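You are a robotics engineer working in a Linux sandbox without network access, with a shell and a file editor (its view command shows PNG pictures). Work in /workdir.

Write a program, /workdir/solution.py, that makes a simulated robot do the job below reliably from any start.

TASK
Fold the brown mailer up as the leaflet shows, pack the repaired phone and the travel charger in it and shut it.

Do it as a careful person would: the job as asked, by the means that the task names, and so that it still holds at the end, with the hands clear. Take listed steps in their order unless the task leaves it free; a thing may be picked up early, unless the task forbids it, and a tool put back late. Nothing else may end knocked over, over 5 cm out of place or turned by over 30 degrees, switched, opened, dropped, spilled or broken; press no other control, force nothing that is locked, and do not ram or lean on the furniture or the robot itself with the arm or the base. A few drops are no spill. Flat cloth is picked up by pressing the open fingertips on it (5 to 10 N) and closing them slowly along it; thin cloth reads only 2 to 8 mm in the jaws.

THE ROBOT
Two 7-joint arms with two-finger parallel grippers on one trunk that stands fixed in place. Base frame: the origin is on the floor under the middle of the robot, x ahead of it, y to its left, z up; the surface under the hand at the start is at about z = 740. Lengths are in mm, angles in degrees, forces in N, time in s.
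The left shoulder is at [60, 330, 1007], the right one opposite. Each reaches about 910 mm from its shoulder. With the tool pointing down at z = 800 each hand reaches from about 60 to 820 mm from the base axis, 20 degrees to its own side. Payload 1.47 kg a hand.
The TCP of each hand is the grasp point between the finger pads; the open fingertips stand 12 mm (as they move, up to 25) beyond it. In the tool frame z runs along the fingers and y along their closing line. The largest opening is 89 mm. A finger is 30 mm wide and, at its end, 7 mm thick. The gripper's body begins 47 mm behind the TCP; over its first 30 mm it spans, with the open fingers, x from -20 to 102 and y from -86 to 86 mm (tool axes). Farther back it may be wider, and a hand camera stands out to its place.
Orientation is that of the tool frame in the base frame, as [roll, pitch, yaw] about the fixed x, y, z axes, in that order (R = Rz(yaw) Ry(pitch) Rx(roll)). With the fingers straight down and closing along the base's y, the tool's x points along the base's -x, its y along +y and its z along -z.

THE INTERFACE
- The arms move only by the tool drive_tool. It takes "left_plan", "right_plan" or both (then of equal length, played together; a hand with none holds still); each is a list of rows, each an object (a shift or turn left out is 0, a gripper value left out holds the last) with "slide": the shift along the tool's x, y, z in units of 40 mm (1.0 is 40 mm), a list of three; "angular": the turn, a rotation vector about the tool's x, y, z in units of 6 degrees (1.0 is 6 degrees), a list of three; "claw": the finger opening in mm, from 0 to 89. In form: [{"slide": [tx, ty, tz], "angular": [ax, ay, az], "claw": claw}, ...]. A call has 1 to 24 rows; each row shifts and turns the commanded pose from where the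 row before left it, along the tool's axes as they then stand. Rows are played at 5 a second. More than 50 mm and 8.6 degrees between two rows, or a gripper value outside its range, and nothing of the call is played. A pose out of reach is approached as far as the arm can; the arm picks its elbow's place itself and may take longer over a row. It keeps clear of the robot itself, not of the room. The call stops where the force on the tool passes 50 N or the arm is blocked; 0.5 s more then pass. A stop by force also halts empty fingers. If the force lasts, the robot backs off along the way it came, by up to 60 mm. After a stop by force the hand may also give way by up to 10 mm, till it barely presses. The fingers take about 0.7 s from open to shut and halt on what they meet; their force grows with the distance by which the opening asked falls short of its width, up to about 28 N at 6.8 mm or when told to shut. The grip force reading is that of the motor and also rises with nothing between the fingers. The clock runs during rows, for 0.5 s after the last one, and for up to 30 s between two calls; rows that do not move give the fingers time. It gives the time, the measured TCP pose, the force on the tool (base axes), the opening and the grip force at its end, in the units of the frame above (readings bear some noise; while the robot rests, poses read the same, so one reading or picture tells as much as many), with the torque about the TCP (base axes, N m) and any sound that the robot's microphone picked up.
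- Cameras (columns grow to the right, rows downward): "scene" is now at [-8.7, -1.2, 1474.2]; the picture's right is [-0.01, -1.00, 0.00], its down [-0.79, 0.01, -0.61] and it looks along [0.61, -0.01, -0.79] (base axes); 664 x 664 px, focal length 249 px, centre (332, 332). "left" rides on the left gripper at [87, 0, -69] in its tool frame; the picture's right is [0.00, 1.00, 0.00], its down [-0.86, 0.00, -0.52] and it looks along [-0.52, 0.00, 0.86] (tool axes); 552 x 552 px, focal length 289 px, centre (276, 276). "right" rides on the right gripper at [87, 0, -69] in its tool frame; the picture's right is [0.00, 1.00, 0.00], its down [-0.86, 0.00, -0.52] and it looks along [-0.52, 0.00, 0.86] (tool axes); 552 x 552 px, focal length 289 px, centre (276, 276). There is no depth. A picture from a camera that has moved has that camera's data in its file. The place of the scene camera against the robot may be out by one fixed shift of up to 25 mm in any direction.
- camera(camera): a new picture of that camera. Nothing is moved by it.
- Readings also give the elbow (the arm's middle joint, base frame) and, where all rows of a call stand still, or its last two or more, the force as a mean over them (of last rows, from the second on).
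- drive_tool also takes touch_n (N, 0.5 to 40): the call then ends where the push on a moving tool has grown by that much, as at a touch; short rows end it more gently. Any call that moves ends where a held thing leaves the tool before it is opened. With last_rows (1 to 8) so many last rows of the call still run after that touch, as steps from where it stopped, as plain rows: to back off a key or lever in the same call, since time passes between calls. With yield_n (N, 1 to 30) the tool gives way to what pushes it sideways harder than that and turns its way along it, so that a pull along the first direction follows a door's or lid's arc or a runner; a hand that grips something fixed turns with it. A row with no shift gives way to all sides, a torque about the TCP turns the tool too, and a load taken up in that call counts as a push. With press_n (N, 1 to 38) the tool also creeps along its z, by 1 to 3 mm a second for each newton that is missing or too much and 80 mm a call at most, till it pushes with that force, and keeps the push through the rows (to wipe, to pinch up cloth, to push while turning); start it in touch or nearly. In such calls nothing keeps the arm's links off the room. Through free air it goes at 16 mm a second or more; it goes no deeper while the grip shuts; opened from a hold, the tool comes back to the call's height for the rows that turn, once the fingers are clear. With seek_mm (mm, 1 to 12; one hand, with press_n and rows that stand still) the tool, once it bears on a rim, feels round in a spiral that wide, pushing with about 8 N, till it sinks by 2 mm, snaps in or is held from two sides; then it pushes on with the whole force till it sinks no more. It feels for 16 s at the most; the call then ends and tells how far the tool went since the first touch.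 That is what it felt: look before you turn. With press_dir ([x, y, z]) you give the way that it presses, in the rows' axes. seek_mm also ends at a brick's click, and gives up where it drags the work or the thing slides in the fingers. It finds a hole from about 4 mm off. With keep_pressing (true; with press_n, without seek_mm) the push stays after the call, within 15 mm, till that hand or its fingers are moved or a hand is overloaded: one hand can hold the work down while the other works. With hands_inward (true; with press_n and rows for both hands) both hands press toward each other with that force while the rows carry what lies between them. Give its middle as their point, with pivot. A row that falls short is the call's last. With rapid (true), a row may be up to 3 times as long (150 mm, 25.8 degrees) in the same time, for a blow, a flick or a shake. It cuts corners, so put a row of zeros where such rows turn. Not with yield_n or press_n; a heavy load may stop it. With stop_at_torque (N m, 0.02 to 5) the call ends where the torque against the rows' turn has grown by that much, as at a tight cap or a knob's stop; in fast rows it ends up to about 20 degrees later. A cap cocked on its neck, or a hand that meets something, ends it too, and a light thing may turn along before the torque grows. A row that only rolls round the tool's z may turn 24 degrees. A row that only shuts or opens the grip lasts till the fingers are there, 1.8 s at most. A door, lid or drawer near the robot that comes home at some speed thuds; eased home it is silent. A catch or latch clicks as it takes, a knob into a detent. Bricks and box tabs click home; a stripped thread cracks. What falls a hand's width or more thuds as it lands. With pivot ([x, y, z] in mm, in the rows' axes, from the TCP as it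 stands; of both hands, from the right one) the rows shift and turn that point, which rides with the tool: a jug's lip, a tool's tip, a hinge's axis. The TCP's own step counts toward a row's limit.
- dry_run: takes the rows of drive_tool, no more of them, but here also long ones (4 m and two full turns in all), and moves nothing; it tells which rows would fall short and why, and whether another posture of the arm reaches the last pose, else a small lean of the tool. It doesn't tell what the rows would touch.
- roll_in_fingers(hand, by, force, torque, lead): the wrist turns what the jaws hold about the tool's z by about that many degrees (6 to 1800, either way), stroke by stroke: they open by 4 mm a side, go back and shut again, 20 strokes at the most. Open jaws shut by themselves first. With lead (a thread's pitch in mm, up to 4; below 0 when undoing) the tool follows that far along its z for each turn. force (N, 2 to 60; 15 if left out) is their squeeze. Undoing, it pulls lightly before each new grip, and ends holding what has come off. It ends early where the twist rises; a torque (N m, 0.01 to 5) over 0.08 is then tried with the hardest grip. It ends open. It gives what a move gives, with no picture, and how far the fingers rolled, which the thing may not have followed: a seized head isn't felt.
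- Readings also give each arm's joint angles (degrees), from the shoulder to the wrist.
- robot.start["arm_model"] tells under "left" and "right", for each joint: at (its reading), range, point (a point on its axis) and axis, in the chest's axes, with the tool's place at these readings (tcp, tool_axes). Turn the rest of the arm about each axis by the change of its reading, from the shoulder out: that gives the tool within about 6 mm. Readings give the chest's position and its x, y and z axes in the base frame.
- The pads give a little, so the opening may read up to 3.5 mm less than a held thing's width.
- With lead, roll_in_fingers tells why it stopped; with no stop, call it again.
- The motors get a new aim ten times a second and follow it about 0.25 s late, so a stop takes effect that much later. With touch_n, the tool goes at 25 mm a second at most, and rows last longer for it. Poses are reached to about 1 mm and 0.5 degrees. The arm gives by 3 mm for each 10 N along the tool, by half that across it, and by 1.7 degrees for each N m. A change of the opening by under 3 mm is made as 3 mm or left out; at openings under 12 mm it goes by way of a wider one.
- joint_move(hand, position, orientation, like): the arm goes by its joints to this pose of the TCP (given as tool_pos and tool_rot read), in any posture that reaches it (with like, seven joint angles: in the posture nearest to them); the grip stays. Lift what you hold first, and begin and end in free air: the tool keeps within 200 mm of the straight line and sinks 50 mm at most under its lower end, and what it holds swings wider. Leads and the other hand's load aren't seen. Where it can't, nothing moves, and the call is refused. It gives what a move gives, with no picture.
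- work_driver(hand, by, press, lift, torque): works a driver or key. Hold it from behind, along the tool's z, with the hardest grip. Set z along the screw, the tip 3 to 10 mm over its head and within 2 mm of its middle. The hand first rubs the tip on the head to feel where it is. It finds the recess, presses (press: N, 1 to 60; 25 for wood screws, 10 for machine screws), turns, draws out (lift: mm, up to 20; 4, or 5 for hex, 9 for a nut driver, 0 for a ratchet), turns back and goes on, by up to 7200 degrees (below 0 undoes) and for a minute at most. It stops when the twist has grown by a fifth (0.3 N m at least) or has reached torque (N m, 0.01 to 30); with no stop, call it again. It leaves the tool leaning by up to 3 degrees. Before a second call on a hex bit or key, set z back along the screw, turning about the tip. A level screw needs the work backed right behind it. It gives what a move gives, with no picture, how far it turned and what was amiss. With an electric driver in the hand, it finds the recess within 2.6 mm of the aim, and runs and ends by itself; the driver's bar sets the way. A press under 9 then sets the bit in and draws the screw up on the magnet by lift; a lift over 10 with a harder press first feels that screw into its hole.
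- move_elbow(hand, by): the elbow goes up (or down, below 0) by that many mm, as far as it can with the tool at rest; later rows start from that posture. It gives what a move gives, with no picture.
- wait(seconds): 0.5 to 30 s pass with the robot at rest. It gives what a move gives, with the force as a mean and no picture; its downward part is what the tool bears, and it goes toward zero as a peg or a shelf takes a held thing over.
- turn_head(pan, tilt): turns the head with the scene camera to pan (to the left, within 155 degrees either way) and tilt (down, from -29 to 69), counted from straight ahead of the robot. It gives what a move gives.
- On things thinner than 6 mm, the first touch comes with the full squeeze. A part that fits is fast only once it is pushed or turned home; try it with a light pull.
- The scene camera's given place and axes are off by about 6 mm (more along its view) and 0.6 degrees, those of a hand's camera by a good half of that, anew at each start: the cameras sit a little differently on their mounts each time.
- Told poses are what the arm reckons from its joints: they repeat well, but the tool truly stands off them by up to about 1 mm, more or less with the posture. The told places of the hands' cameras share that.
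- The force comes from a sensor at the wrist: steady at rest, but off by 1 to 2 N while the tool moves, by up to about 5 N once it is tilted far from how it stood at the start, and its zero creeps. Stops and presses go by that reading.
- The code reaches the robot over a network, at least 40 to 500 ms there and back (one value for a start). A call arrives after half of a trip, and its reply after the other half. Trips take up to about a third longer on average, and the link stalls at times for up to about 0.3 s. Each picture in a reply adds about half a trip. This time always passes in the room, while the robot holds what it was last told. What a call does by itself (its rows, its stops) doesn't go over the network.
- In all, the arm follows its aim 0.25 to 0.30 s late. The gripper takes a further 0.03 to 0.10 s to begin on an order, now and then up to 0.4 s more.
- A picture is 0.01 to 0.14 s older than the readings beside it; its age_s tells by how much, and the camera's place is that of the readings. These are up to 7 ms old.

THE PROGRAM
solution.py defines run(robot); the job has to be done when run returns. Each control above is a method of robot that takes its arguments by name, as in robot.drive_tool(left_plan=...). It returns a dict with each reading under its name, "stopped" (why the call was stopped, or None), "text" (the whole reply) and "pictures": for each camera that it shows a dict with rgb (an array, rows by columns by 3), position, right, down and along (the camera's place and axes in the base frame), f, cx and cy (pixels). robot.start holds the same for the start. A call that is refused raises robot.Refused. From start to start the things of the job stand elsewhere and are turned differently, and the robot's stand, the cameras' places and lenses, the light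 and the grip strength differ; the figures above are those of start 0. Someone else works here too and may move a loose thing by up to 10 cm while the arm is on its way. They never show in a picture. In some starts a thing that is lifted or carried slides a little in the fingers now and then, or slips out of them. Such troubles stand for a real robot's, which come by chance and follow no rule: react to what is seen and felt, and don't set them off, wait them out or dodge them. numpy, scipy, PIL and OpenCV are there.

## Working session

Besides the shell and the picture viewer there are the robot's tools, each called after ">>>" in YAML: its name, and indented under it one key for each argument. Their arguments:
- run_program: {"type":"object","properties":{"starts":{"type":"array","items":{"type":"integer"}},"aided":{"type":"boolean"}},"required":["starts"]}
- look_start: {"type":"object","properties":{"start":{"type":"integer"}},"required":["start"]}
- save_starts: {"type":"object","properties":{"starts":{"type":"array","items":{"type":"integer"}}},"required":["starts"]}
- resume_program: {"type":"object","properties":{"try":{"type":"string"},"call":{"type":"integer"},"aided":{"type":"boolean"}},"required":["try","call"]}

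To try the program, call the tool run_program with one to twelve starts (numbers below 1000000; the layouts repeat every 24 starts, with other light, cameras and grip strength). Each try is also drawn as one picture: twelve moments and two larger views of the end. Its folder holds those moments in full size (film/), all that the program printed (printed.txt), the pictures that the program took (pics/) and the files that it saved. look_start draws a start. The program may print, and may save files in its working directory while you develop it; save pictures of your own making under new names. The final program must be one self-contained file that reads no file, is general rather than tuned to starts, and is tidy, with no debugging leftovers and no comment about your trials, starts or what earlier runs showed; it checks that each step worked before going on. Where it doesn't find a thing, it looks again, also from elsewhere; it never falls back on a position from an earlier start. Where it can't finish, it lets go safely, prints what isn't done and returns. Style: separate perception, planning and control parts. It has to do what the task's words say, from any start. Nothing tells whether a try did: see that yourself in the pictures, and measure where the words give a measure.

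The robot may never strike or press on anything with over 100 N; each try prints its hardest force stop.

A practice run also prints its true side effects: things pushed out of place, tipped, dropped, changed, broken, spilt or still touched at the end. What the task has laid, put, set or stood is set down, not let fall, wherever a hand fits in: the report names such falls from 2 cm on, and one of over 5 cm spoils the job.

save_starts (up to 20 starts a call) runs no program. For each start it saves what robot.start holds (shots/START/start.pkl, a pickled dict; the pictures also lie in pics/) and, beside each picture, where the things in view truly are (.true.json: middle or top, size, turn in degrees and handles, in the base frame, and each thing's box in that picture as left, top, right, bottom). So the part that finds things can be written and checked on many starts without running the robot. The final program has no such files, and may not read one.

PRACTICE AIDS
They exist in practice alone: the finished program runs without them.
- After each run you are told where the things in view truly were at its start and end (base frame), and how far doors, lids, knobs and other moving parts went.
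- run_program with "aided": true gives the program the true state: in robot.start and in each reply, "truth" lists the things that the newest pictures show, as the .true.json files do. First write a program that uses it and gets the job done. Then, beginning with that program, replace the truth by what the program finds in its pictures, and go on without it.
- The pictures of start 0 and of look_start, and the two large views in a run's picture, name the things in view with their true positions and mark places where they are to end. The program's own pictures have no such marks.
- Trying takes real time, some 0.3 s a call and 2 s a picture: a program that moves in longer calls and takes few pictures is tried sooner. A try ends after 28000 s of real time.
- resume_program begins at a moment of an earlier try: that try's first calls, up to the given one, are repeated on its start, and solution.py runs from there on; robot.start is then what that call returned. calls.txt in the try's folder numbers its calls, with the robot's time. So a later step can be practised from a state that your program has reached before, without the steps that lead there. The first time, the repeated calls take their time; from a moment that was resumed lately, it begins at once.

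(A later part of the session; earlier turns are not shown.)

>>> run_program:
  starts: [243,253,257,240,241,242,246,247,249,250,254,259]

```text
start 243: the program ran to its end; ended at 1615 s after 774 calls; force stops 0; side effects: none; picture: runs/078_start243/film.png
truly, at the start (base frame, mm): brown mailer middle [529.0, 218.0, 741.0], turned 60.0 degrees; repaired phone middle [509.0, -78.0, 748.0], turned -32.0 degrees; brown mailer inside top [526.0, 220.0, 743.0], turned 60.0 degrees; travel charger middle [723.0, 188.0, 750.0], turned 41.0 degrees; brown mailer right lid wing middle [434.0, 399.0, 741.0], turned to 0.0 degrees (shut 90.0, open 0.0); brown mailer lid middle [380.0, 304.0, 741.0], turned to -0.0 degrees (shut 90.0, open 0.0); brown mailer left front ear middle [544.0, 71.0, 741.0], turned to -0.0 degrees (shut 90.0, open 0.0); brown mailer right back ear middle [515.0, 364.0, 741.0], turned to 0.0 degrees (shut 90.0, open 0.0); brown mailer back wall middle [454.0, 261.0, 741.0], turned to -0.0 degrees (shut 90.0, open 0.0); brown mailer left inner wall middle [432.0, 48.0, 741.0], turned to 0.0 degrees (shut 90.0, open 0.0); brown mailer left wall top middle [448.0, 77.0, 741.0], turned to 0.0 degrees (shut 90.0, open 0.0); brown mailer tuck flap middle [309.0, 344.0, 741.0], turned to -0.0 degrees (shut 90.0, open 0.0); brown mailer left outer wall middle [465.0, 106.0, 741.0], turned to -0.0 degrees (shut 90.0, open 0.0); brown mailer left lid wing middle [325.0, 209.0, 741.0], turned to 0.0 degrees (shut 90.0, open 0.0); brown mailer right outer wall middle [594.0, 330.0, 741.0], turned to -0.0 degrees (shut 90.0, open 0.0); brown mailer right wall top middle [611.0, 359.0, 741.0], turned to 0.0 degrees (shut 90.0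, open 0.0)
truly, at the end (base frame, mm): brown mailer right wall top middle [438.0, -97.0, 803.0], turned to 80.5 degrees (shut 90.0, open 0.0); brown mailer right outer wall middle [438.0, -100.0, 772.0], turned to 89.6 degrees (shut 90.0, open 0.0); brown mailer right inner wall middle [438.0, -93.0, 774.0], turned to 98.7 degrees (shut 90.0, open 0.0); brown mailer left wall top middle [440.0, 94.0, 803.0], turned to 80.4 degrees (shut 90.0, open 0.0); brown mailer left outer wall middle [440.0, 97.0, 772.0], turned to 89.6 degrees (shut 90.0, open 0.0); brown mailer left inner wall middle [440.0, 90.0, 774.0], turned to 98.9 degrees (shut 90.0, open 0.0); brown mailer lid middle [439.0, -2.0, 800.0], turned to 91.1 degrees (shut 90.0, open 0.0); brown mailer front wall middle [382.0, -1.0, 772.0], turned to 89.2 degrees (shut 90.0, open 0.0); key sheet middle [533.0, 700.0, 756.0], turned -93.0 degrees; shield can middle [601.0, 712.0, 754.0], turned -86.0 degrees
truly, parts that move: brown mailer right lid wing turns from 90 (shut) to 0 (open) degrees: 0 at the start, 0 to 148.9 on the way, 89 at the end; brown mailer lid turns from 90 (shut) to 0 (open) degrees: -0 at the start, -73.1 to 91.2 on the way, 91.1 at the end; brown mailer left front ear turns from 90 (shut) to 0 (open) degrees: -0 at the start, -12.3 to 145 on the way, 89.5 at the end; brown mailer right back ear turns from 90 (shut) to 0 (open) degrees: 0 at the start, -1 to 144.8 on the way, 89.5 at the end; brown mailer back wall turns from 90 (shut) to 0 (open) degrees: -0 at the start, -0 to 102.3 on the way, 91.2 at the end; brown mailer left inner wall turns from 90 (shut) to 0 (open) degrees: 0 at the start, 0 to 108 on the way, 98.9 at the end; brown mailer left wall top turns from 90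 (shut) to 0 (open) degrees: 0 at the start, -0.2 to 99.2 on the way, 80.4 at the end; brown mailer tuck flap turns from 90 (shut) to 0 (open) degrees: -0 at the start, -0 to 143.1 on the way, 88.5 at the end
Trouble while trying to pack the phone and the charger: the load slipped from the fingers.
The mailer is packed and shut.

start 253: the program ran to its end; ended at 1697 s after 797 calls; force stops 0; side effects: none; picture: runs/078_start253/film.png
truly, at the start (base frame, mm): brown mailer middle [628.0, 87.0, 741.0], turned 118.0 degrees; repaired phone middle [601.0, -320.0, 748.0], turned -55.0 degrees; brown mailer inside top [625.0, 85.0, 743.0], turned 118.0 degrees; travel charger middle [741.0, -281.0, 750.0], turned 93.0 degrees; brown mailer right lid wing middle [424.0, 104.0, 741.0], turned to 0.0 degrees (shut 90.0, open 0.0); brown mailer right back ear middle [497.0, 154.0, 741.0], turned to 0.0 degrees (shut 90.0, open 0.0); brown mailer right outer wall middle [568.0, 201.0, 741.0], turned to -0.0 degrees (shut 90.0, open 0.0); brown mailer lid middle [475.0, 7.0, 741.0], turned to -0.0 degrees (shut 90.0, open 0.0); brown mailer right wall top middle [553.0, 231.0, 741.0], turned to 0.0 degrees (shut 90.0, open 0.0); brown mailer back wall middle [551.0, 47.0, 741.0], turned to -0.0 degrees (shut 90.0, open 0.0); brown mailer right inner wall middle [537.0, 261.0, 741.0], turned to 0.0 degrees (shut 90.0, open 0.0); brown mailer tuck flap middle [403.0, -31.0, 741.0], turned to -0.0 degrees (shut 90.0, open 0.0); brown mailer right front ear middle [649.0, 233.0, 741.0], turned to -0.0 degrees (shut 90.0, open 0.0); brown mailer left lid wing middle [525.0, -90.0, 741.0], turned to 0.0 degrees (shut 90.0, open 0.0); brown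 mailer left back ear middle [608.0, -59.0, 741.0], turned to 0.0 degrees (shut 90.0, open 0.0); brown mailer front wall middle [705.0, 127.0, 741.0], turned to 0.0 degrees (shut 90.0, open 0.0)
truly, at the end (base frame, mm): brown mailer right wall top middle [440.0, -96.0, 803.0], turned to 80.6 degrees (shut 90.0, open 0.0); brown mailer right outer wall middle [440.0, -99.0, 772.0], turned to 89.6 degrees (shut 90.0, open 0.0); brown mailer right inner wall middle [440.0, -92.0, 774.0], turned to 98.6 degrees (shut 90.0, open 0.0); brown mailer left wall top middle [443.0, 95.0, 803.0], turned to 80.3 degrees (shut 90.0, open 0.0); key sheet middle [583.0, 500.0, 756.0], turned -93.0 degrees; brown mailer left outer wall middle [443.0, 98.0, 772.0], turned to 89.6 degrees (shut 90.0, open 0.0); brown mailer left inner wall middle [443.0, 91.0, 774.0], turned to 99.0 degrees (shut 90.0, open 0.0); brown mailer lid middle [442.0, -1.0, 800.0], turned to 91.0 degrees (shut 90.0, open 0.0); brown mailer front wall middle [384.0, 0.0, 772.0], turned to 89.2 degrees (shut 90.0, open 0.0); display module middle [583.0, 592.0, 755.0], turned -87.0 degrees; parts board middle [685.0, 540.0, 746.0], turned -90.0 degrees; white battery middle [781.0, 514.0, 756.0], turned -87.0 degrees
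truly, parts that move: brown mailer right lid wing turns from 90 (shut) to 0 (open) degrees: 0 at the start, 0 to 149.4 on the way, 89 at the end; brown mailer right back ear turns from 90 (shut) to 0 (open) degrees: 0 at the start, -1 to 144.8 on the way, 89.5 at the end; brown mailer right outer wall turns from 90 (shut) to 0 (open) degrees: -0 at the start, -0 to 90.4 on the way, 89.6 at the end; brown mailer lid turns from 90 (shut) to 0 (open) degrees: -0 at the start, -73 to 91.2 on the way, 91 at the end; brown mailer right wall top turns from 90 (shut) to 0 (open) degrees: 0 at the start, -0.1 to 90.8 on the way, 80.6 at the end; brown mailer back wall turns from 90 (shut) to 0 (open) degrees: -0 at the start, -0 to 103.2 on the way, 91.2 at the end; brown mailer right inner wall turns from 90 (shut) to 0 (open) degrees: 0 at the start, 0 to 109.5 on the way, 98.6 at the end; brown mailer tuck flap turns from 90 (shut) to 0 (open) degrees: -0 at the start, -0 to 142.8 on the way, 88.6 at the end
The mailer is packed and shut.

start 257: the program ran to its end; ended at 523 s after 200 calls; force stops 0; side effects: none; picture: runs/078_start257/film.png
truly, at the start (base frame, mm): brown mailer middle [631.0, 375.0, 741.0], turned 51.0 degrees; repaired phone middle [668.0, -3.0, 748.0], turned -71.0 degrees; brown mailer inside top [628.0, 377.0, 743.0], turned 51.0 degrees; travel charger middle [791.0, -143.0, 750.0], turned -4.0 degrees; brown mailer left back ear middle [489.0, 336.0, 741.0], turned to 0.0 degrees (shut 90.0, open 0.0); brown mailer left lid wing middle [428.0, 399.0, 741.0], turned to 0.0 degrees (shut 90.0, open 0.0); brown mailer back wall middle [563.0, 430.0, 741.0], turned to -0.0 degrees (shut 90.0, open 0.0); brown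 mailer lid middle [497.0, 483.0, 741.0], turned to -0.0 degrees (shut 90.0, open 0.0); brown mailer left outer wall middle [550.0, 274.0, 741.0], turned to -0.0 degrees (shut 90.0, open 0.0); brown mailer left wall top middle [528.0, 248.0, 741.0], turned to 0.0 degrees (shut 90.0, open 0.0); brown mailer left inner wall middle [507.0, 222.0, 741.0], turned to 0.0 degrees (shut 90.0, open 0.0); brown mailer tuck flap middle [434.0, 535.0, 741.0], turned to -0.0 degrees (shut 90.0, open 0.0); brown mailer right lid wing middle [566.0, 569.0, 741.0], turned to 0.0 degrees (shut 90.0, open 0.0); brown mailer left front ear middle [622.0, 227.0, 741.0], turned to -0.0 degrees (shut 90.0, open 0.0); brown mailer right back ear middle [640.0, 522.0, 741.0], turned to 0.0 degrees (shut 90.0, open 0.0); brown mailer front wall middle [698.0, 320.0, 741.0], turned to 0.0 degrees (shut 90.0, open 0.0)
truly, at the end (base frame, mm): brown mailer middle [482.0, -8.0, 742.0], turned -89.0 degrees; repaired phone middle [656.0, -209.0, 748.0], turned -90.0 degrees; brown mailer inside top [486.0, -8.0, 743.0], turned -89.0 degrees; travel charger middle [791.0, -143.0, 750.0], turned -4.0 degrees; brown mailer right inner wall middle [484.0, -204.0, 742.0], turned to 0.1 degrees (shut 90.0, open 0.0); brown mailer left inner wall middle [479.0, 188.0, 742.0], turned to 0.1 degrees (shut 90.0, open 0.0); brown mailer right wall top middle [484.0, -171.0, 742.0], turned to -0.1 degrees (shut 90.0, open 0.0); brown mailer left wall top middle [480.0, 155.0, 742.0], turned to -0.1 degrees (shut 90.0, open 0.0); brown mailer right front ear middle [397.0, -129.0, 742.0], turned to 0.0 degrees (shut 90.0, open 0.0); brown mailer right outer wall middle [483.0, -137.0, 742.0], turned to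 0.0 degrees (shut 90.0, open 0.0); brown mailer left front ear middle [395.0, 111.0, 742.0], turned to 0.0 degrees (shut 90.0, open 0.0); brown mailer left outer wall middle [480.0, 121.0, 742.0], turned to 0.0 degrees (shut 90.0, open 0.0); brown mailer right back ear middle [569.0, -127.0, 742.0], turned to 0.1 degrees (shut 90.0, open 0.0); brown mailer left back ear middle [566.0, 113.0, 742.0], turned to 0.1 degrees (shut 90.0, open 0.0); brown mailer front wall middle [395.0, -9.0, 742.0], turned to 0.0 degrees (shut 90.0, open 0.0); brown mailer right lid wing middle [656.0, -116.0, 742.0], turned to 0.1 degrees (shut 90.0, open 0.0)
truly, parts that move: brown mailer left back ear turns from 90 (shut) to 0 (open) degrees: 0 at the start, 0 to 0.1 on the way, 0.1 at the end; brown mailer left lid wing turns from 90 (shut) to 0 (open) degrees: 0 at the start, 0 to 0.2 on the way, 0.2 at the end; brown mailer back wall turns from 90 (shut) to 0 (open) degrees: -0 at the start, -0 to -0 on the way, -0 at the end; brown mailer lid turns from 90 (shut) to 0 (open) degrees: -0 at the start, -0 to -0 on the way, 0 at the end; brown mailer left outer wall turns from 90 (shut) to 0 (open) degrees: -0 at the start, -0 to -0 on the way, 0 at the end; brown mailer left wall top turns from 90 (shut) to 0 (open) degrees: 0 at the start, -0.1 to 0.2 on the way, -0.1 at the end; brown mailer left inner wall turns from 90 (shut) to 0 (open) degrees: 0 at the start, 0 to 0.1 on the way, 0.1 at the end; brown mailer tuck flap turns from 90 (shut) to 0 (open) degrees: -0 at the start, -0 to 0.1 on the way, 0.1 at the end
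Trouble while trying to bring the mailer to the hands: the fingers missed the phone.
Trouble while trying to bring the mailer to the hands: no hand gets the charger to its place.
Trouble while trying to bring the mailer to the hands: no hand gets the charger to its place.
Trouble while trying to bring the mailer to the hands: no hand gets the charger to its place.
Trouble while trying to bring the mailer to the hands: no hand gets the charger to its place.
Trouble while trying to bring the mailer to the hands: no hand gets the charger to its place.
Trouble while trying to bring the mailer to the hands: no hand gets the charger to its place.
Trouble while trying to bring the mailer to the hands: no hand gets the charger to its place.
Trouble while trying to bring the mailer to the hands: no hand gets the charger to its place.
Trouble while trying to bring the mailer to the hands: no hand gets the charger to its place.
Trouble while trying to bring the mailer to the hands: no hand gets the charger to its place.
Trouble while trying to bring the mailer to the hands: no hand gets the charger to its place.
Trouble while trying to bring the mailer to the hands: no hand gets the charger to its place.
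Trouble while trying to bring the mailer to the hands: no hand gets the charger to its place.
Not done: bring the mailer to the hands; loosen the back wall; raise the back wall; loosen the front wall; raise the front wall; fold the right ears in; fold the left ears in; set the front wall upright; roll the right wall in; roll the left wall in; fold the left wing in; fold the right wing in; fold the tuck flap; pack the phone and the charger; shut the lid.

start 240: the program ran to its end; ended at 1553 s after 736 calls; force stops 0; side effects: none; picture: runs/078_start240/film.png
truly, at the start (base frame, mm): brown mailer middle [533.0, 178.0, 741.0], turned 130.0 degrees; repaired phone middle [510.0, -195.0, 748.0], turned 122.0 degrees; brown mailer inside top [530.0, 175.0, 743.0], turned 130.0 degrees; travel charger middle [642.0, -246.0, 750.0], turned -57.0 degrees; brown mailer right back ear middle [390.0, 214.0, 741.0], turned to 0.0 degrees (shut 90.0, open 0.0); brown mailer right outer wall middle [450.0, 276.0, 741.0], turned to -0.0 degrees (shut 90.0, open 0.0); brown mailer right wall top middle [428.0, 302.0, 741.0], turned to 0.0 degrees (shut 90.0, open 0.0); brown mailer right lid wing middle [330.0, 150.0, 741.0], turned to 0.0 degrees (shut 90.0, open 0.0); brown mailer back wall middle [466.0, 121.0, 741.0], turned to -0.0 degrees (shut 90.0, open 0.0); brown mailer right inner wall middle [406.0, 327.0, 741.0], turned to 0.0 degrees (shut 90.0, open 0.0); brown mailer lid middle [401.0, 66.0, 741.0], turned to -0.0 degrees (shut 90.0, open 0.0); brown mailer right front ear middle [521.0, 325.0, 741.0], turned to -0.0 degrees (shut 90.0, open 0.0); brown mailer left lid wing middle [472.0, -18.0, 741.0], turned to 0.0 degrees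 (shut 90.0, open 0.0); brown mailer front wall middle [599.0, 234.0, 741.0], turned to 0.0 degrees (shut 90.0, open 0.0); brown mailer tuck flap middle [339.0, 14.0, 741.0], turned to -0.0 degrees (shut 90.0, open 0.0); brown mailer left back ear middle [545.0, 31.0, 741.0], turned to 0.0 degrees (shut 90.0, open 0.0)
truly, at the end (base frame, mm): brown mailer right wall top middle [430.0, -90.0, 803.0], turned to 81.1 degrees (shut 90.0, open 0.0); brown mailer right outer wall middle [430.0, -94.0, 772.0], turned to 89.6 degrees (shut 90.0, open 0.0); brown mailer right inner wall middle [430.0, -87.0, 774.0], turned to 98.1 degrees (shut 90.0, open 0.0); brown mailer left wall top middle [433.0, 100.0, 803.0], turned to 80.4 degrees (shut 90.0, open 0.0); brown mailer left outer wall middle [433.0, 103.0, 772.0], turned to 89.6 degrees (shut 90.0, open 0.0); brown mailer left inner wall middle [433.0, 96.0, 774.0], turned to 98.8 degrees (shut 90.0, open 0.0); brown mailer left lid wing middle [434.0, 92.0, 778.0], turned to 89.0 degrees (shut 90.0, open 0.0); brown mailer lid middle [432.0, 5.0, 800.0], turned to 91.1 degrees (shut 90.0, open 0.0); brown mailer front wall middle [375.0, 6.0, 772.0], turned to 89.2 degrees (shut 90.0, open 0.0); brown mailer back wall middle [488.0, 4.0, 772.0], turned to 91.2 degrees (shut 90.0, open 0.0); key sheet middle [533.0, 650.0, 756.0], turned -93.0 degrees; parts board middle [635.0, 690.0, 746.0], turned -90.0 degrees; display module middle [533.0, 742.0, 755.0], turned -87.0 degrees
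truly, parts that move: brown mailer right back ear turns from 90 (shut) to 0 (open) degrees: 0 at the start, -1.1 to 143.3 on the way, 89.5 at the end; brown mailer right outer wall turns from 90 (shut) to 0 (open) degrees: -0 at the start, -0 to 90.4 on the way, 89.6 at the end; brown mailer right wall top turns from 90 (shut) to 0 (open) degrees: 0 at the start, -0.1 to 91.5 on the way, 81.1 at the end; brown mailer right lid wing turns from 90 (shut) to 0 (open) degrees: 0 at the start, 0 to 149 on the way, 89 at the end; brown mailer back wall turns from 90 (shut) to 0 (open) degrees: -0 at the start, -0 to 102.2 on the way, 91.2 at the end; brown mailer right inner wall turns from 90 (shut) to 0 (open) degrees: 0 at the start, 0 to 109.5 on the way, 98.1 at the end; brown mailer lid turns from 90 (shut) to 0 (open) degrees: -0 at the start, -72.7 to 91.2 on the way, 91.1 at the end; brown mailer right front ear turns from 90 (shut) to 0 (open) degrees: -0 at the start, -12 to 146.2 on the way, 89.5 at the end
The mailer is packed and shut.

start 241: the program ran to its end; ended at 1851 s after 841 calls; force stops 0; side effects: none; picture: runs/078_start241/film.png
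truly, at the start (base frame, mm): brown mailer middle [632.0, 253.0, 741.0], turned 73.0 degrees; repaired phone middle [464.0, -83.0, 748.0], turned -96.0 degrees; brown mailer inside top [628.0, 254.0, 743.0], turned 73.0 degrees; travel charger middle [638.0, -163.0, 750.0], turned 82.0 degrees; display module middle [533.0, 692.0, 755.0], turned -87.0 degrees; key sheet middle [533.0, 600.0, 756.0], turned -93.0 degrees; shield can middle [601.0, 612.0, 754.0], turned -86.0 degrees; camera module middle [601.0, 564.0, 758.0], turned -90.0 degrees; brown mailer right lid wing middle [497.0, 408.0, 741.0], turned to 0.0 degrees (shut 90.0, open 0.0); parts board middle [635.0, 640.0, 746.0], turned -90.0 degrees; brown mailer tuck flap middle [388.0, 326.0, 741.0], turned to -0.0 degrees (shut 90.0, open 0.0)
truly, at the end (base frame, mm): brown mailer right wall top middle [428.0, -97.0, 803.0], turned to 76.1 degrees (shut 90.0, open 0.0); brown mailer right outer wall middle [428.0, -101.0, 772.0], turned to 89.7 degrees (shut 90.0, open 0.0); brown mailer right inner wall middle [428.0, -94.0, 774.0], turned to 103.1 degrees (shut 90.0, open 0.0); brown mailer left wall top middle [430.0, 93.0, 803.0], turned to 80.5 degrees (shut 90.0, open 0.0); brown mailer left outer wall middle [430.0, 96.0, 772.0], turned to 89.6 degrees (shut 90.0, open 0.0); brown mailer left inner wall middle [430.0, 89.0, 774.0], turned to 98.8 degrees (shut 90.0, open 0.0); brown mailer lid middle [429.0, -2.0, 800.0], turned to 91.1 degrees (shut 90.0, open 0.0); brown mailer front wall middle [372.0, -2.0, 772.0], turned to 89.2 degrees (shut 90.0, open 0.0); brown mailer back wall middle [485.0, -3.0, 772.0], turned to 91.2 degrees (shut 90.0, open 0.0); key sheet middle [533.0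, 600.0, 756.0], turned -93.0 degrees; display module middle [533.0, 692.0, 755.0], turned -87.0 degrees; parts board middle [635.0, 640.0, 746.0], turned -90.0 degrees; white battery middle [731.0, 614.0, 756.0], turned -87.0 degrees
truly, parts that move: brown mailer right lid wing turns from 90 (shut) to 0 (open) degrees: 0 at the start, -0.6 to 149.7 on the way, 89.1 at the end; brown mailer tuck flap turns from 90 (shut) to 0 (open) degrees: -0 at the start, -1 to 142.7 on the way, 88.5 at the end; brown mailer right back ear turns from 90 (shut) to 0 (open) degrees: 0 at the start, -1.1 to 142.6 on the way, 89.5 at the end; brown mailer lid turns from 90 (shut) to 0 (open) degrees: -0 at the start, -73.8 to 91.2 on the way, 91.1 at the end; brown mailer right inner wall turns from 90 (shut) to 0 (open) degrees: 0 at the start, 0 to 110.2 on the way, 103.1 at the end; brown mailer right wall top turns from 90 (shut) to 0 (open) degrees: 0 at the start, -0.1 to 79.5 on the way, 76.1 at the end; brown mailer right outer wall turns from 90 (shut) to 0 (open) degrees: -0 at the start, -0 to 90.4 on the way, 89.7 at the end; brown mailer back wall turns from 90 (shut) to 0 (open) degrees: -0 at the start, -0 to 103.2 on the way, 91.2 at the end
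The mailer is packed and shut.

start 242: the program ran to its end; ended at 1486 s after 741 calls; force stops 0; side effects: none; picture: runs/078_start242/film.png
truly, at the start (base frame, mm): brown mailer middle [570.0, 177.0, 741.0], turned 158.0 degrees; repaired phone middle [485.0, -219.0, 748.0], turned -79.0 degrees; brown mailer inside top [568.0, 173.0, 743.0], turned 158.0 degrees; travel charger middle [681.0, -76.0, 750.0], turned -15.0 degrees; brown mailer right front ear middle [490.0, 301.0, 741.0], turned to -0.0 degrees (shut 90.0, open 0.0); brown mailer right wall top middle [418.0, 237.0, 741.0], turned to 0.0 degrees (shut 90.0, open 0.0); brown mailer right outer wall middle [450.0, 225.0, 741.0], turned to -0.0 degrees (shut 90.0, open 0.0); brown mailer right inner wall middle [387.0, 249.0, 741.0], turned to 0.0 degrees (shut 90.0, open 0.0); brown mailer front wall middle [602.0, 258.0, 741.0], turned to 0.0 degrees (shut 90.0, open 0.0); brown mailer right back ear middle [427.0, 142.0, 741.0], turned to 0.0 degrees (shut 90.0, open 0.0); brown mailer back wall middle [538.0, 96.0, 741.0], turned to -0.0 degrees (shut 90.0, open 0.0); brown mailer right lid wing middle [404.0, 56.0, 741.0], turned to 0.0 degrees (shut 90.0, open 0.0); brown mailer left front ear middle [713.0, 213.0, 741.0], turned to -0.0 degrees (shut 90.0, open 0.0); brown mailer lid middle [506.0, 17.0, 741.0], turned to -0.0 degrees (shut 90.0, open 0.0); brown mailer left outer wall middle [690.0, 130.0, 741.0], turned to -0.0 degrees (shut 90.0, open 0.0); camera module middle [601.0, 564.0, 758.0], turned -90.0 degrees
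truly, at the end (base frame, mm): brown mailer right wall top middle [441.0, -97.0, 803.0], turned to 80.3 degrees (shut 90.0, open 0.0); brown mailer right outer wall middle [441.0, -100.0, 772.0], turned to 89.6 degrees (shut 90.0, open 0.0); brown mailer right inner wall middle [441.0, -93.0, 774.0], turned to 98.9 degrees (shut 90.0, open 0.0); brown mailer left wall top middle [443.0, 93.0, 803.0], turned to 80.4 degrees (shut 90.0, open 0.0); brown mailer left outer wall middle [443.0, 97.0, 772.0], turned to 89.6 degrees (shut 90.0, open 0.0); brown mailer left inner wall middle [443.0, 89.0, 774.0], turned to 98.9 degrees (shut 90.0, open 0.0); brown mailer lid middle [442.0, -2.0, 800.0], turned to 91.0 degrees (shut 90.0, open 0.0); brown mailer front wall middle [385.0, -1.0, 772.0], turned to 89.2 degrees (shut 90.0, open 0.0); key sheet middle [533.0, 600.0, 756.0], turned -93.0 degrees; parts board middle [635.0, 640.0, 746.0], turned -90.0 degrees; display module middle [533.0, 692.0, 755.0], turned -87.0 degrees; white battery middle [731.0, 614.0, 756.0], turned -87.0 degrees; leaflet middle [876.0, -187.0, 873.0], turned -102.0 degrees
truly, parts that move: brown mailer right front ear turns from 90 (shut) to 0 (open) degrees: -0 at the start, -10.8 to 145.9 on the way, 89.5 at the end; brown mailer right wall top turns from 90 (shut) to 0 (open) degrees: 0 at the start, -0.2 to 90.4 on the way, 80.3 at the end; brown mailer right outer wall turns from 90 (shut) to 0 (open) degrees: -0 at the start, -0 to 90.4 on the way, 89.6 at the end; brown mailer right inner wall turns from 90 (shut) to 0 (open) degrees: 0 at the start, 0 to 109.9 on the way, 98.9 at the end; brown mailer front wall turns from 90 (shut) to 0 (open) degrees: 0 at the start, 0 to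 140.1 on the way, 89.2 at the end; brown mailer right back ear turns from 90 (shut) to 0 (open) degrees: 0 at the start, -1 to 142.1 on the way, 89.5 at the end; brown mailer back wall turns from 90 (shut) to 0 (open) degrees: -0 at the start, -0 to 103.1 on the way, 91.2 at the end; brown mailer right lid wing turns from 90 (shut) to 0 (open) degrees: 0 at the start, 0 to 149.8 on the way, 89.2 at the end
The mailer is packed and shut.

start 246: the program ran to its end; ended at 1640 s after 737 calls; force stops 0; side effects: none; picture: runs/078_start246/film.png
truly, at the start (base frame, mm): brown mailer middle [436.0, 89.0, 741.0], turned 153.0 degrees; repaired phone middle [682.0, -110.0, 748.0], turned -14.0 degrees; brown mailer inside top [434.0, 85.0, 743.0], turned 153.0 degrees; travel charger middle [586.0, -128.0, 750.0], turned 127.0 degrees; brown mailer front wall middle [476.0, 166.0, 741.0], turned to 0.0 degrees (shut 90.0, open 0.0); brown mailer right front ear middle [369.0, 220.0, 741.0], turned to -0.0 degrees (shut 90.0, open 0.0); brown mailer left front ear middle [582.0, 110.0, 741.0], turned to -0.0 degrees (shut 90.0, open 0.0); brown mailer left lid wing middle [454.0, -115.0, 741.0], turned to 0.0 degrees (shut 90.0, open 0.0); brown mailer right outer wall middle [322.0, 148.0, 741.0], turned to -0.0 degrees (shut 90.0, open 0.0); brown mailer right wall top middle [291.0, 163.0, 741.0], turned to -0.0 degrees (shut 90.0, open 0.0); brown mailer lid middle [357.0, -65.0, 741.0], turned to -0.0 degrees (shut 90.0, open 0.0); brown mailer left back ear middle [504.0, -42.0, 741.0], turned to 0.0 degrees (shut 90.0, open 0.0); brown mailer left outer wall middle [551.0, 30.0, 741.0], turned to -0.0 degrees (shut 90.0,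 open 0.0); brown mailer tuck flap middle [320.0, -137.0, 741.0], turned to -0.0 degrees (shut 90.0, open 0.0); brown mailer right inner wall middle [262.0, 179.0, 741.0], turned to -0.0 degrees (shut 90.0, open 0.0); brown mailer back wall middle [396.0, 11.0, 741.0], turned to -0.0 degrees (shut 90.0, open 0.0)
truly, at the end (base frame, mm): brown mailer right wall top middle [435.0, -101.0, 803.0], turned to 81.3 degrees (shut 90.0, open 0.0); brown mailer right outer wall middle [435.0, -104.0, 772.0], turned to 89.6 degrees (shut 90.0, open 0.0); brown mailer right inner wall middle [435.0, -97.0, 774.0], turned to 97.9 degrees (shut 90.0, open 0.0); brown mailer left wall top middle [437.0, 90.0, 803.0], turned to 80.0 degrees (shut 90.0, open 0.0); brown mailer left outer wall middle [437.0, 93.0, 772.0], turned to 89.6 degrees (shut 90.0, open 0.0); brown mailer left inner wall middle [437.0, 86.0, 774.0], turned to 99.2 degrees (shut 90.0, open 0.0); brown mailer lid middle [436.0, -5.0, 800.0], turned to 91.0 degrees (shut 90.0, open 0.0); brown mailer front wall middle [379.0, -5.0, 772.0], turned to 89.2 degrees (shut 90.0, open 0.0); key sheet middle [583.0, 650.0, 756.0], turned -93.0 degrees
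truly, parts that move: brown mailer front wall turns from 90 (shut) to 0 (open) degrees: 0 at the start, 0 to 140.7 on the way, 89.2 at the end; brown mailer right front ear turns from 90 (shut) to 0 (open) degrees: -0 at the start, -12.2 to 148.1 on the way, 89.5 at the end; brown mailer left front ear turns from 90 (shut) to 0 (open) degrees: -0 at the start, -12.2 to 146.4 on the way, 89.5 at the end; brown mailer left lid wing turns from 90 (shut) to 0 (open) degrees: 0 at the start, 0 to 150.2 on the way, 89.2 at the end; brown mailer right outer wall turns from 90 (shut) to 0 (open) degrees: -0 at the start, -0 to 90.4 on the way, 89.6 at the end; brown mailer right wall top turns from 90 (shut) to 0 (open) degrees: -0 at the start, -0.2 to 90.6 on the way, 81.3 at the end; brown mailer lid turns from 90 (shut) to 0 (open) degrees: -0 at the start, -73.5 to 91.2 on the way, 91 at the end; brown mailer left back ear turns from 90 (shut) to 0 (open) degrees: 0 at the start, -4 to 143.3 on the way, 89.5 at the end
The mailer is packed and shut.

start 247: the program ran to its end; ended at 1861 s after 783 calls; force stops 0; side effects: none; picture: runs/078_start247/film.png
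truly, at the start (base frame, mm): brown mailer middle [639.0, 150.0, 741.0], turned 92.0 degrees; repaired phone middle [558.0, -204.0, 748.0], turned -59.0 degrees; brown mailer inside top [635.0, 150.0, 743.0], turned 92.0 degrees; travel charger middle [534.0, -80.0, 750.0], turned 42.0 degrees; brown mailer lid middle [466.0, 146.0, 741.0], turned to -0.0 degrees (shut 90.0, open 0.0); brown mailer back wall middle [552.0, 148.0, 741.0], turned to -0.0 degrees (shut 90.0, open 0.0); brown mailer right lid wing middle [463.0, 255.0, 741.0], turned to 0.0 degrees (shut 90.0, open 0.0); brown mailer right back ear middle [550.0, 268.0, 741.0], turned to 0.0 degrees (shut 90.0, open 0.0); brown mailer tuck flap middle [385.0, 144.0, 741.0], turned to -0.0 degrees (shut 90.0, open 0.0); brown mailer right outer wall middle [635.0, 279.0, 741.0], turned to -0.0 degrees (shut 90.0, open 0.0); brown mailer left lid wing middle [469.0, 36.0, 741.0], turned to 0.0 degrees (shut 90.0, open 0.0); brown mailer left back ear middle [556.0, 28.0, 741.0], turned to 0.0 degrees (shut 90.0, open 0.0); brown mailer right wall top middle [634.0, 313.0, 741.0], turned to 0.0 degrees (shut 90.0, open 0.0); brown mailer right inner wall middle [634.0, 346.0, 741.0], turned to 0.0 degrees (shut 90.0, open 0.0); brown mailer left outer wall middle [642.0, 21.0, 741.0], turned to -0.0 degrees (shut 90.0, open 0.0); brown mailer front wall middle [725.0, 153.0, 741.0], turned to 0.0 degrees (shut 90.0, open 0.0)
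truly, at the end (base frame, mm): brown mailer right wall top middle [433.0, -100.0, 803.0], turned to 81.7 degrees (shut 90.0, open 0.0); brown mailer right outer wall middle [433.0, -103.0, 772.0], turned to 89.6 degrees (shut 90.0, open 0.0); brown mailer right inner wall middle [433.0, -96.0, 773.0], turned to 97.6 degrees (shut 90.0, open 0.0); brown mailer left wall top middle [440.0, 90.0, 803.0], turned to 80.8 degrees (shut 90.0, open 0.0); brown mailer left outer wall middle [440.0, 94.0, 772.0], turned to 89.6 degrees (shut 90.0, open 0.0); brown mailer left inner wall middle [440.0, 87.0, 774.0], turned to 98.4 degrees (shut 90.0, open 0.0); brown mailer left lid wing middle [440.0, 83.0, 778.0], turned to 89.0 degrees (shut 90.0, open 0.0); key sheet middle [533.0, 550.0, 756.0], turned -93.0 degrees; brown mailer lid middle [437.0, -5.0, 800.0], turned to 91.1 degrees (shut 90.0, open 0.0); brown mailer front wall middle [379.0, -3.0, 772.0], turned to 89.2 degrees (shut 90.0, open 0.0); display module middle [533.0, 642.0, 755.0], turned -87.0 degrees; parts board middle [635.0, 590.0, 746.0], turned -90.0 degrees; white battery middle [731.0, 564.0, 756.0], turned -87.0 degrees; leaflet middle [859.0, -273.0, 873.0], turned -91.0 degrees
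truly, parts that move: brown mailer lid turns from 90 (shut) to 0 (open) degrees: -0 at the start, -72.5 to 91.2 on the way, 91.1 at the end; brown mailer back wall turns from 90 (shut) to 0 (open) degrees: -0 at the start, -0 to 102.7 on the way, 91.2 at the end; brown mailer right lid wing turns from 90 (shut) to 0 (open) degrees: 0 at the start, 0 to 146 on the way, 89 at the end; brown mailer right back ear turns from 90 (shut) to 0 (open) degrees: 0 at the start, -1 to 143 on the way, 89.5 at the end; brown mailer tuck flap turns from 90 (shut) to 0 (open) degrees: -0 at the start, -0 to 142.7 on the way, 88.5 at the end; brown mailer right outer wall turns from 90 (shut) to 0 (open) degrees: -0 at the start, -0 to 90.4 on the way, 89.6 at the end; brown mailer left lid wing turns from 90 (shut) to 0 (open) degrees: 0 at the start, 0 to 147.6 on the way, 89 at the end; brown mailer left back ear turns from 90 (shut) to 0 (open) degrees: 0 at the start, -5 to 144.5 on the way, 89.5 at the end
Trouble while trying to pack the phone and the charger: the phone is not to be seen.
The mailer is packed and shut.

start 249: the program ran to its end; ended at 1388 s after 647 calls; force stops 0; side effects: none; picture: runs/078_start249/film.png
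truly, at the start (base frame, mm): brown mailer middle [566.0, 38.0, 741.0], turned -69.0 degrees; repaired phone middle [728.0, -282.0, 748.0], turned 112.0 degrees; brown mailer inside top [569.0, 40.0, 743.0], turned -69.0 degrees; travel charger middle [763.0, -176.0, 750.0], turned -32.0 degrees; brown mailer left front ear middle [443.0, 120.0, 741.0], turned to -0.0 degrees (shut 90.0, open 0.0); brown mailer right inner wall middle [635.0, -145.0, 741.0], turned to 0.0 degrees (shut 90.0, open 0.0); brown mailer left outer wall middle [520.0, 159.0, 741.0], turned to -0.0 degrees (shut 90.0, open 0.0); brown mailer left wall top middle [508.0, 191.0, 741.0], turned to 0.0 degrees (shut 90.0, open 0.0); brown mailer left inner wall middle [496.0, 222.0, 741.0], turned to 0.0 degrees (shut 90.0, open 0.0); brown mailer right wall top middle [624.0, -114.0, 741.0], turned to 0.0 degrees (shut 90.0, open 0.0); brown mailer right front ear middle [528.0, -104.0, 741.0], turned to -0.0 degrees (shut 90.0, open 0.0); brown mailer front wall middle [485.0, 8.0, 741.0], turned to 0.0 degrees (shut 90.0, open 0.0); brown mailer right outer wall middle [611.0, -82.0, 741.0], turned to -0.0 degrees (shut 90.0, open 0.0); brown mailer left back ear middle [603.0, 181.0, 741.0], turned to 0.0 degrees (shut 90.0, open 0.0); brown mailer back wall middle [647.0, 70.0, 741.0], turned to -0.0 degrees (shut 90.0, open 0.0); leaflet middle [929.0, -275.0, 873.0], turned -90.0 degrees
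truly, at the end (base frame, mm): brown mailer right wall top middle [433.0, -100.0, 802.0], turned to 92.1 degrees (shut 90.0, open 0.0); brown mailer right outer wall middle [433.0, -104.0, 772.0], turned to 89.6 degrees (shut 90.0, open 0.0); brown mailer right inner wall middle [433.0, -97.0, 772.0], turned to 87.8 degrees (shut 90.0, open 0.0); brown mailer left wall top middle [434.0, 90.0, 803.0], turned to 80.4 degrees (shut 90.0, open 0.0); brown mailer left outer wall middle [434.0, 93.0, 772.0], turned to 89.6 degrees (shut 90.0, open 0.0); brown mailer left inner wall middle [434.0, 86.0, 774.0], turned to 98.9 degrees (shut 90.0, open 0.0); key sheet middle [533.0, 550.0, 756.0], turned -93.0 degrees; brown mailer lid middle [434.0, -5.0, 800.0], turned to 91.0 degrees (shut 90.0, open 0.0); brown mailer front wall middle [377.0, -5.0, 772.0], turned to 89.2 degrees (shut 90.0, open 0.0); brown mailer back wall middle [490.0, -6.0, 772.0], turned to 91.2 degrees (shut 90.0, open 0.0); display module middle [533.0, 642.0, 755.0], turned -87.0 degrees; parts board middle [635.0, 590.0, 746.0], turned -90.0 degrees; white battery middle [731.0, 564.0, 756.0], turned -87.0 degrees
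truly, parts that move: brown mailer left front ear turns from 90 (shut) to 0 (open) degrees: -0 at the start, -12.3 to 146.5 on the way, 89.5 at the end; brown mailer right inner wall turns from 90 (shut) to 0 (open) degrees: 0 at the start, 0 to 108.7 on the way, 87.8 at the end; brown mailer left outer wall turns from 90 (shut) to 0 (open) degrees: -0 at the start, -0 to 90.4 on the way, 89.6 at the end; brown mailer left wall top turns from 90 (shut) to 0 (open) degrees: 0 at the start, -0.1 to 99.3 on the way, 80.4 at the end; brown mailer left inner wall turns from 90 (shut) to 0 (open) degrees: 0 at the start, 0 to 108.5 on the way, 98.9 at the end; brown mailer right wall top turns from 90 (shut) to 0 (open) degrees: 0 at the start, -0.1 to 92.2 on the way, 92.1 at the end; brown mailer right front ear turns from 90 (shut) to 0 (open) degrees: -0 at the start, -12.3 to 145.4 on the way, 89.5 at the end; brown mailer front wall turns from 90 (shut) to 0 (open) degrees: 0 at the start, 0 to 140.8 on the way, 89.2 at the end
Trouble while trying to bring the mailer to the hands: the phone is not to be seen.
The mailer is packed and shut.

start 250: the program ran to its end; ended at 1529 s after 780 calls; force stops 0; side effects: none; picture: runs/078_start250/film.png
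truly, at the start (base frame, mm): brown mailer middle [638.0, 250.0, 741.0], turned 89.0 degrees; repaired phone middle [514.0, -142.0, 748.0], turned -24.0 degrees; brown mailer inside top [634.0, 250.0, 743.0], turned 89.0 degrees; travel charger middle [747.0, -53.0, 750.0], turned -27.0 degrees; brown mailer right lid wing middle [467.0, 364.0, 741.0], turned to 0.0 degrees (shut 90.0, open 0.0); brown mailer tuck flap middle [384.0, 256.0, 741.0], turned to -0.0 degrees (shut 90.0, open 0.0); brown mailer lid middle [466.0, 254.0, 741.0], turned to -0.0 degrees (shut 90.0, open 0.0); brown mailer right back ear middle [555.0, 372.0, 741.0], turned to 0.0 degrees (shut 90.0, open 0.0); brown mailer back wall middle [551.0, 252.0, 741.0], turned to -0.0 degrees (shut 90.0, open 0.0); brown mailer left lid wing middle [463.0, 145.0, 741.0], turned to 0.0 degrees (shut 90.0, open 0.0); brown mailer left inner wall middle [634.0, 54.0, 741.0], turned to 0.0 degrees (shut 90.0, open 0.0); brown mailer right outer wall middle [641.0, 379.0, 741.0], turned to -0.0 degrees (shut 90.0, open 0.0); brown mailer left back ear middle [550.0, 132.0, 741.0], turned to 0.0 degrees (shut 90.0, open 0.0); brown mailer right wall top middle [641.0, 413.0, 741.0], turned to 0.0 degrees (shut 90.0, open 0.0); brown mailer left wall top middle [634.0, 88.0, 741.0], turned to 0.0 degrees (shut 90.0, open 0.0); brown mailer right inner wall middle [642.0, 446.0, 741.0], turned to 0.0 degrees (shut 90.0, open 0.0)
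truly, at the end (base frame, mm): brown mailer right wall top middle [432.0, -98.0, 803.0], turned to 80.0 degrees (shut 90.0, open 0.0); brown mailer right outer wall middle [432.0, -101.0, 772.0], turned to 89.6 degrees (shut 90.0, open 0.0); brown mailer right inner wall middle [432.0, -94.0, 774.0], turned to 99.2 degrees (shut 90.0, open 0.0); brown mailer lid middle [436.0, -3.0, 800.0], turned to 91.1 degrees (shut 90.0, open 0.0); brown mailer left wall top middle [438.0, 92.0, 803.0], turned to 80.1 degrees (shut 90.0, open 0.0); brown mailer back wall middle [491.0, -5.0, 772.0], turned to 91.2 degrees (shut 90.0, open 0.0); brown mailer front wall middle [378.0, -1.0, 772.0], turned to 89.2 degrees (shut 90.0, open 0.0); brown mailer left outer wall middle [439.0, 95.0, 772.0], turned to 89.6 degrees (shut 90.0, open 0.0); brown mailer left lid wing middle [439.0, 84.0, 778.0], turned to 89.0 degrees (shut 90.0, open 0.0); brown mailer left inner wall middle [438.0, 88.0, 774.0], turned to 99.1 degrees (shut 90.0, open 0.0)
truly, parts that move: brown mailer right lid wing turns from 90 (shut) to 0 (open) degrees: 0 at the start, 0 to 149.5 on the way, 89 at the end; brown mailer tuck flap turns from 90 (shut) to 0 (open) degrees: -0 at the start, -0.5 to 142.8 on the way, 88.5 at the end; brown mailer lid turns from 90 (shut) to 0 (open) degrees: -0 at the start, -73.4 to 91.2 on the way, 91.1 at the end; brown mailer right back ear turns from 90 (shut) to 0 (open) degrees: 0 at the start, -1 to 142.6 on the way, 89.5 at the end; brown mailer back wall turns from 90 (shut) to 0 (open) degrees: -0 at the start, -0 to 103.1 on the way, 91.2 at the end; brown mailer left lid wing turns from 90 (shut) to 0 (open) degrees: 0 at the start, -0.2 to 149 on the way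, 89 at the end; brown mailer left inner wall turns from 90 (shut) to 0 (open) degrees: 0 at the start, 0 to 109.6 on the way, 99.1 at the end; brown mailer right outer wall turns from 90 (shut) to 0 (open) degrees: -0 at the start, -0 to 90.4 on the way, 89.6 at the end
The mailer is packed and shut.

start 254: the program ran to its end; ended at 1620 s after 754 calls; force stops 0; side effects: none; picture: runs/078_start254/film.png
truly, at the start (base frame, mm): brown mailer middle [600.0, 158.0, 741.0], turned -2.0 degrees; repaired phone middle [523.0, -145.0, 748.0], turned 114.0 degrees; brown mailer inside top [600.0, 162.0, 743.0], turned -2.0 degrees; travel charger middle [669.0, -191.0, 750.0], turned -179.0 degrees; brown mailer left inner wall middle [404.0, 166.0, 741.0], turned to 0.0 degrees (shut 90.0, open 0.0); brown mailer left wall top middle [437.0, 164.0, 741.0], turned to 0.0 degrees (shut 90.0, open 0.0); brown mailer left outer wall middle [471.0, 163.0, 741.0], turned to -0.0 degrees (shut 90.0, open 0.0); brown mailer left back ear middle [484.0, 248.0, 741.0], turned to 0.0 degrees (shut 90.0, open 0.0); brown mailer left lid wing middle [498.0, 335.0, 741.0], turned to 0.0 degrees (shut 90.0, open 0.0); brown mailer left front ear middle [477.0, 77.0, 741.0], turned to -0.0 degrees (shut 90.0, open 0.0); brown mailer back wall middle [604.0, 245.0, 741.0], turned to -0.0 degrees (shut 90.0, open 0.0); brown mailer lid middle [607.0, 330.0, 741.0], turned to -0.0 degrees (shut 90.0, open 0.0); brown mailer front wall middle [597.0, 71.0, 741.0], turned to 0.0 degrees (shut 90.0, open 0.0); brown mailer tuck flap middle [610.0, 412.0, 741.0], turned to -0.0 degrees (shut 90.0, open 0.0)
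truly, at the end (base frame, mm): brown mailer right wall top middle [443.0, -107.0, 803.0], turned to 81.1 degrees (shut 90.0, open 0.0); brown mailer right outer wall middle [442.0, -110.0, 772.0], turned to 89.6 degrees (shut 90.0, open 0.0); brown mailer right inner wall middle [443.0, -103.0, 774.0], turned to 98.1 degrees (shut 90.0, open 0.0); brown mailer left wall top middle [447.0, 84.0, 803.0], turned to 80.5 degrees (shut 90.0, open 0.0); brown mailer left outer wall middle [447.0, 87.0, 772.0], turned to 89.6 degrees (shut 90.0, open 0.0); brown mailer left inner wall middle [447.0, 80.0, 774.0], turned to 98.7 degrees (shut 90.0, open 0.0); brown mailer lid middle [445.0, -12.0, 800.0], turned to 91.1 degrees (shut 90.0, open 0.0); brown mailer front wall middle [388.0, -10.0, 772.0], turned to 89.2 degrees (shut 90.0, open 0.0); key sheet middle [583.0, 650.0, 756.0], turned -93.0 degrees
truly, parts that move: brown mailer left inner wall turns from 90 (shut) to 0 (open) degrees: 0 at the start, 0 to 108.4 on the way, 98.7 at the end; brown mailer left wall top turns from 90 (shut) to 0 (open) degrees: 0 at the start, -0.2 to 99.2 on the way, 80.5 at the end; brown mailer left outer wall turns from 90 (shut) to 0 (open) degrees: -0 at the start, -0 to 90.4 on the way, 89.6 at the end; brown mailer left back ear turns from 90 (shut) to 0 (open) degrees: 0 at the start, -4.9 to 145.8 on the way, 89.5 at the end; brown mailer left lid wing turns from 90 (shut) to 0 (open) degrees: 0 at the start, -0.1 to 148 on the way, 89 at the end; brown mailer left front ear turns from 90 (shut) to 0 (open) degrees: -0 at the start, -12.1 to 144 on the way, 89.5 at the end; brown mailer back wall turns from 90 (shut) to 0 (open) degrees: -0 at the start, -0 to 102.4 on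 the way, 91.2 at the end; brown mailer lid turns from 90 (shut) to 0 (open) degrees: -0 at the start, -73.1 to 91.2 on the way, 91.1 at the end
The mailer is packed and shut.

start 259: the program ran to its end; ended at 878 s after 550 calls; force stops 0; side effects: none; picture: runs/078_start259/film.png
truly, at the start (base frame, mm): brown mailer middle [571.0, 170.0, 741.0], turned -11.0 degrees; repaired phone middle [443.0, -127.0, 748.0], turned -176.0 degrees; brown mailer inside top [572.0, 174.0, 743.0], turned -11.0 degrees; travel charger middle [693.0, -82.0, 750.0], turned 12.0 degrees; brown mailer left outer wall middle [445.0, 196.0, 741.0], turned to -0.0 degrees (shut 90.0, open 0.0); brown mailer left back ear middle [471.0, 278.0, 741.0], turned to 0.0 degrees (shut 90.0, open 0.0); brown mailer left wall top middle [412.0, 202.0, 741.0], turned to 0.0 degrees (shut 90.0, open 0.0); brown mailer left inner wall middle [379.0, 209.0, 741.0], turned to 0.0 degrees (shut 90.0, open 0.0); brown mailer back wall middle [589.0, 256.0, 741.0], turned to -0.0 degrees (shut 90.0, open 0.0); brown mailer left front ear middle [437.0, 110.0, 741.0], turned to -0.0 degrees (shut 90.0, open 0.0); brown mailer left lid wing middle [498.0, 361.0, 741.0], turned to 0.0 degrees (shut 90.0, open 0.0); brown mailer front wall middle [554.0, 85.0, 741.0], turned to 0.0 degrees (shut 90.0, open 0.0); brown mailer lid middle [605.0, 339.0, 741.0], turned to -0.0 degrees (shut 90.0, open 0.0); brown mailer right back ear middle [706.0, 231.0, 741.0], turned to 0.0 degrees (shut 90.0, open 0.0); brown mailer right outer wall middle [698.0, 145.0, 741.0], turned to -0.0 degrees (shut 90.0, open 0.0); brown mailer tuck flap middle [621.0, 420.0, 741.0], turned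 to -0.0 degrees (shut 90.0, open 0.0)
truly, at the end (base frame, mm): brown mailer middle [571.0, 170.0, 741.0], turned -11.0 degrees; repaired phone middle [531.0, -355.0, 748.0], turned -90.0 degrees; brown mailer inside top [572.0, 174.0, 743.0], turned -11.0 degrees; travel charger middle [506.0, -302.0, 750.0], turned 9.0 degrees; brown mailer left back ear middle [471.0, 278.0, 741.0], turned to 0.0 degrees (shut 90.0, open 0.0); brown mailer left wall top middle [412.0, 202.0, 741.0], turned to 0.0 degrees (shut 90.0, open 0.0); brown mailer left outer wall middle [445.0, 196.0, 741.0], turned to -0.0 degrees (shut 90.0, open 0.0); brown mailer left inner wall middle [379.0, 209.0, 741.0], turned to 0.0 degrees (shut 90.0, open 0.0); brown mailer left lid wing middle [498.0, 361.0, 741.0], turned to 0.0 degrees (shut 90.0, open 0.0); brown mailer back wall middle [589.0, 256.0, 741.0], turned to -0.0 degrees (shut 90.0, open 0.0); brown mailer left front ear middle [437.0, 110.0, 741.0], turned to -0.0 degrees (shut 90.0, open 0.0); brown mailer lid middle [605.0, 339.0, 741.0], turned to -0.0 degrees (shut 90.0, open 0.0); brown mailer front wall middle [554.0, 85.0, 741.0], turned to 0.0 degrees (shut 90.0, open 0.0); brown mailer tuck flap middle [621.0, 420.0, 741.0], turned to -0.0 degrees (shut 90.0, open 0.0); brown mailer right back ear middle [706.0, 231.0, 741.0], turned to 0.0 degrees (shut 90.0, open 0.0); brown mailer right lid wing middle [713.0, 319.0, 741.0], turned to 0.0 degrees (shut 90.0, open 0.0)
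truly, parts that move: brown mailer left outer wall turns from 90 (shut) to 0 (open) degrees: -0 at the start, -0 to -0 on the way, -0 at the end; brown mailer left back ear turns from 90 (shut) to 0 (open) degrees: 0 at the start, 0 to 0 on the way, 0 at the end; brown mailer left wall top turns from 90 (shut) to 0 (open) degrees: 0 at the start, 0 to 0 on the way, 0 at the end; brown mailer left inner wall turns from 90 (shut) to 0 (open) degrees: 0 at the start, 0 to 0 on the way, 0 at the end; brown mailer back wall turns from 90 (shut) to 0 (open) degrees: -0 at the start, -0 to -0 on the way, -0 at the end; brown mailer left front ear turns from 90 (shut) to 0 (open) degrees: -0 at the start, -0 to -0 on the way, -0 at the end; brown mailer left lid wing turns from 90 (shut) to 0 (open) degrees: 0 at the start, 0 to 0 on the way, 0 at the end; brown mailer front wall turns from 90 (shut) to 0 (open) degrees: 0 at the start, 0 to 0 on the way, 0 at the end
 not to be seen.
Trouble while trying to look: the charger is not to be seen.
Trouble while trying to bring the mailer to the hands: the charger is not to be seen.
Trouble while trying to look: the charger is not to be seen.
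Trouble while trying to bring the mailer to the hands: the charger is not to be seen.
Trouble while trying to look: the charger is not to be seen.
Trouble while trying to bring the mailer to the hands: the charger is not to be seen.
Trouble while trying to look: the charger is not to be seen.
Trouble while trying to bring the mailer to the hands: the charger is not to be seen.
Trouble while trying to look: the charger is not to be seen.
Trouble while trying to bring the mailer to the hands: the charger is not to be seen.
Trouble while trying to look: the charger is not to be seen.
Trouble while trying to bring the mailer to the hands: the charger is not to be seen.
Trouble while trying to look: the charger is not to be seen.
Trouble while trying to bring the mailer to the hands: the charger is not to be seen.
Trouble while trying to look: the charger is not to be seen.
Trouble while trying to bring the mailer to the hands: the charger is not to be seen.
Trouble while trying to look: the charger is not to be seen.
Trouble while trying to bring the mailer to the hands: the charger is not to be seen.
Trouble while trying to look: the charger is not to be seen.
Trouble while trying to bring the mailer to the hands: the charger is not to be seen.
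Trouble while trying to look: the charger is not to be seen.
Trouble while trying to bring the mailer to the hands: the charger is not to be seen.
Trouble while trying to look: the charger is not to be seen.
Trouble while trying to bring the mailer to the hands: the charger is not to be seen.
Trouble while trying to look: the charger is not to be seen.
Trouble while trying to bring the mailer to the hands: the charger is not to be seen.
Trouble while trying to look: the charger is not to be seen.
Trouble while trying to bring the mailer to the hands: the charger is not to be seen.
Trouble while trying to look: the charger is not to be seen.
Not done: bring the mailer to the hands; loosen the back wall; raise the back wall; loosen the front wall; raise the front wall; fold the right ears in; fold the left ears in; set the front wall upright; roll the right wall in; roll the left wall in; fold the left wing in; fold the right wing in; fold the tuck flap; pack the phone and the charger; shut the lid.
```

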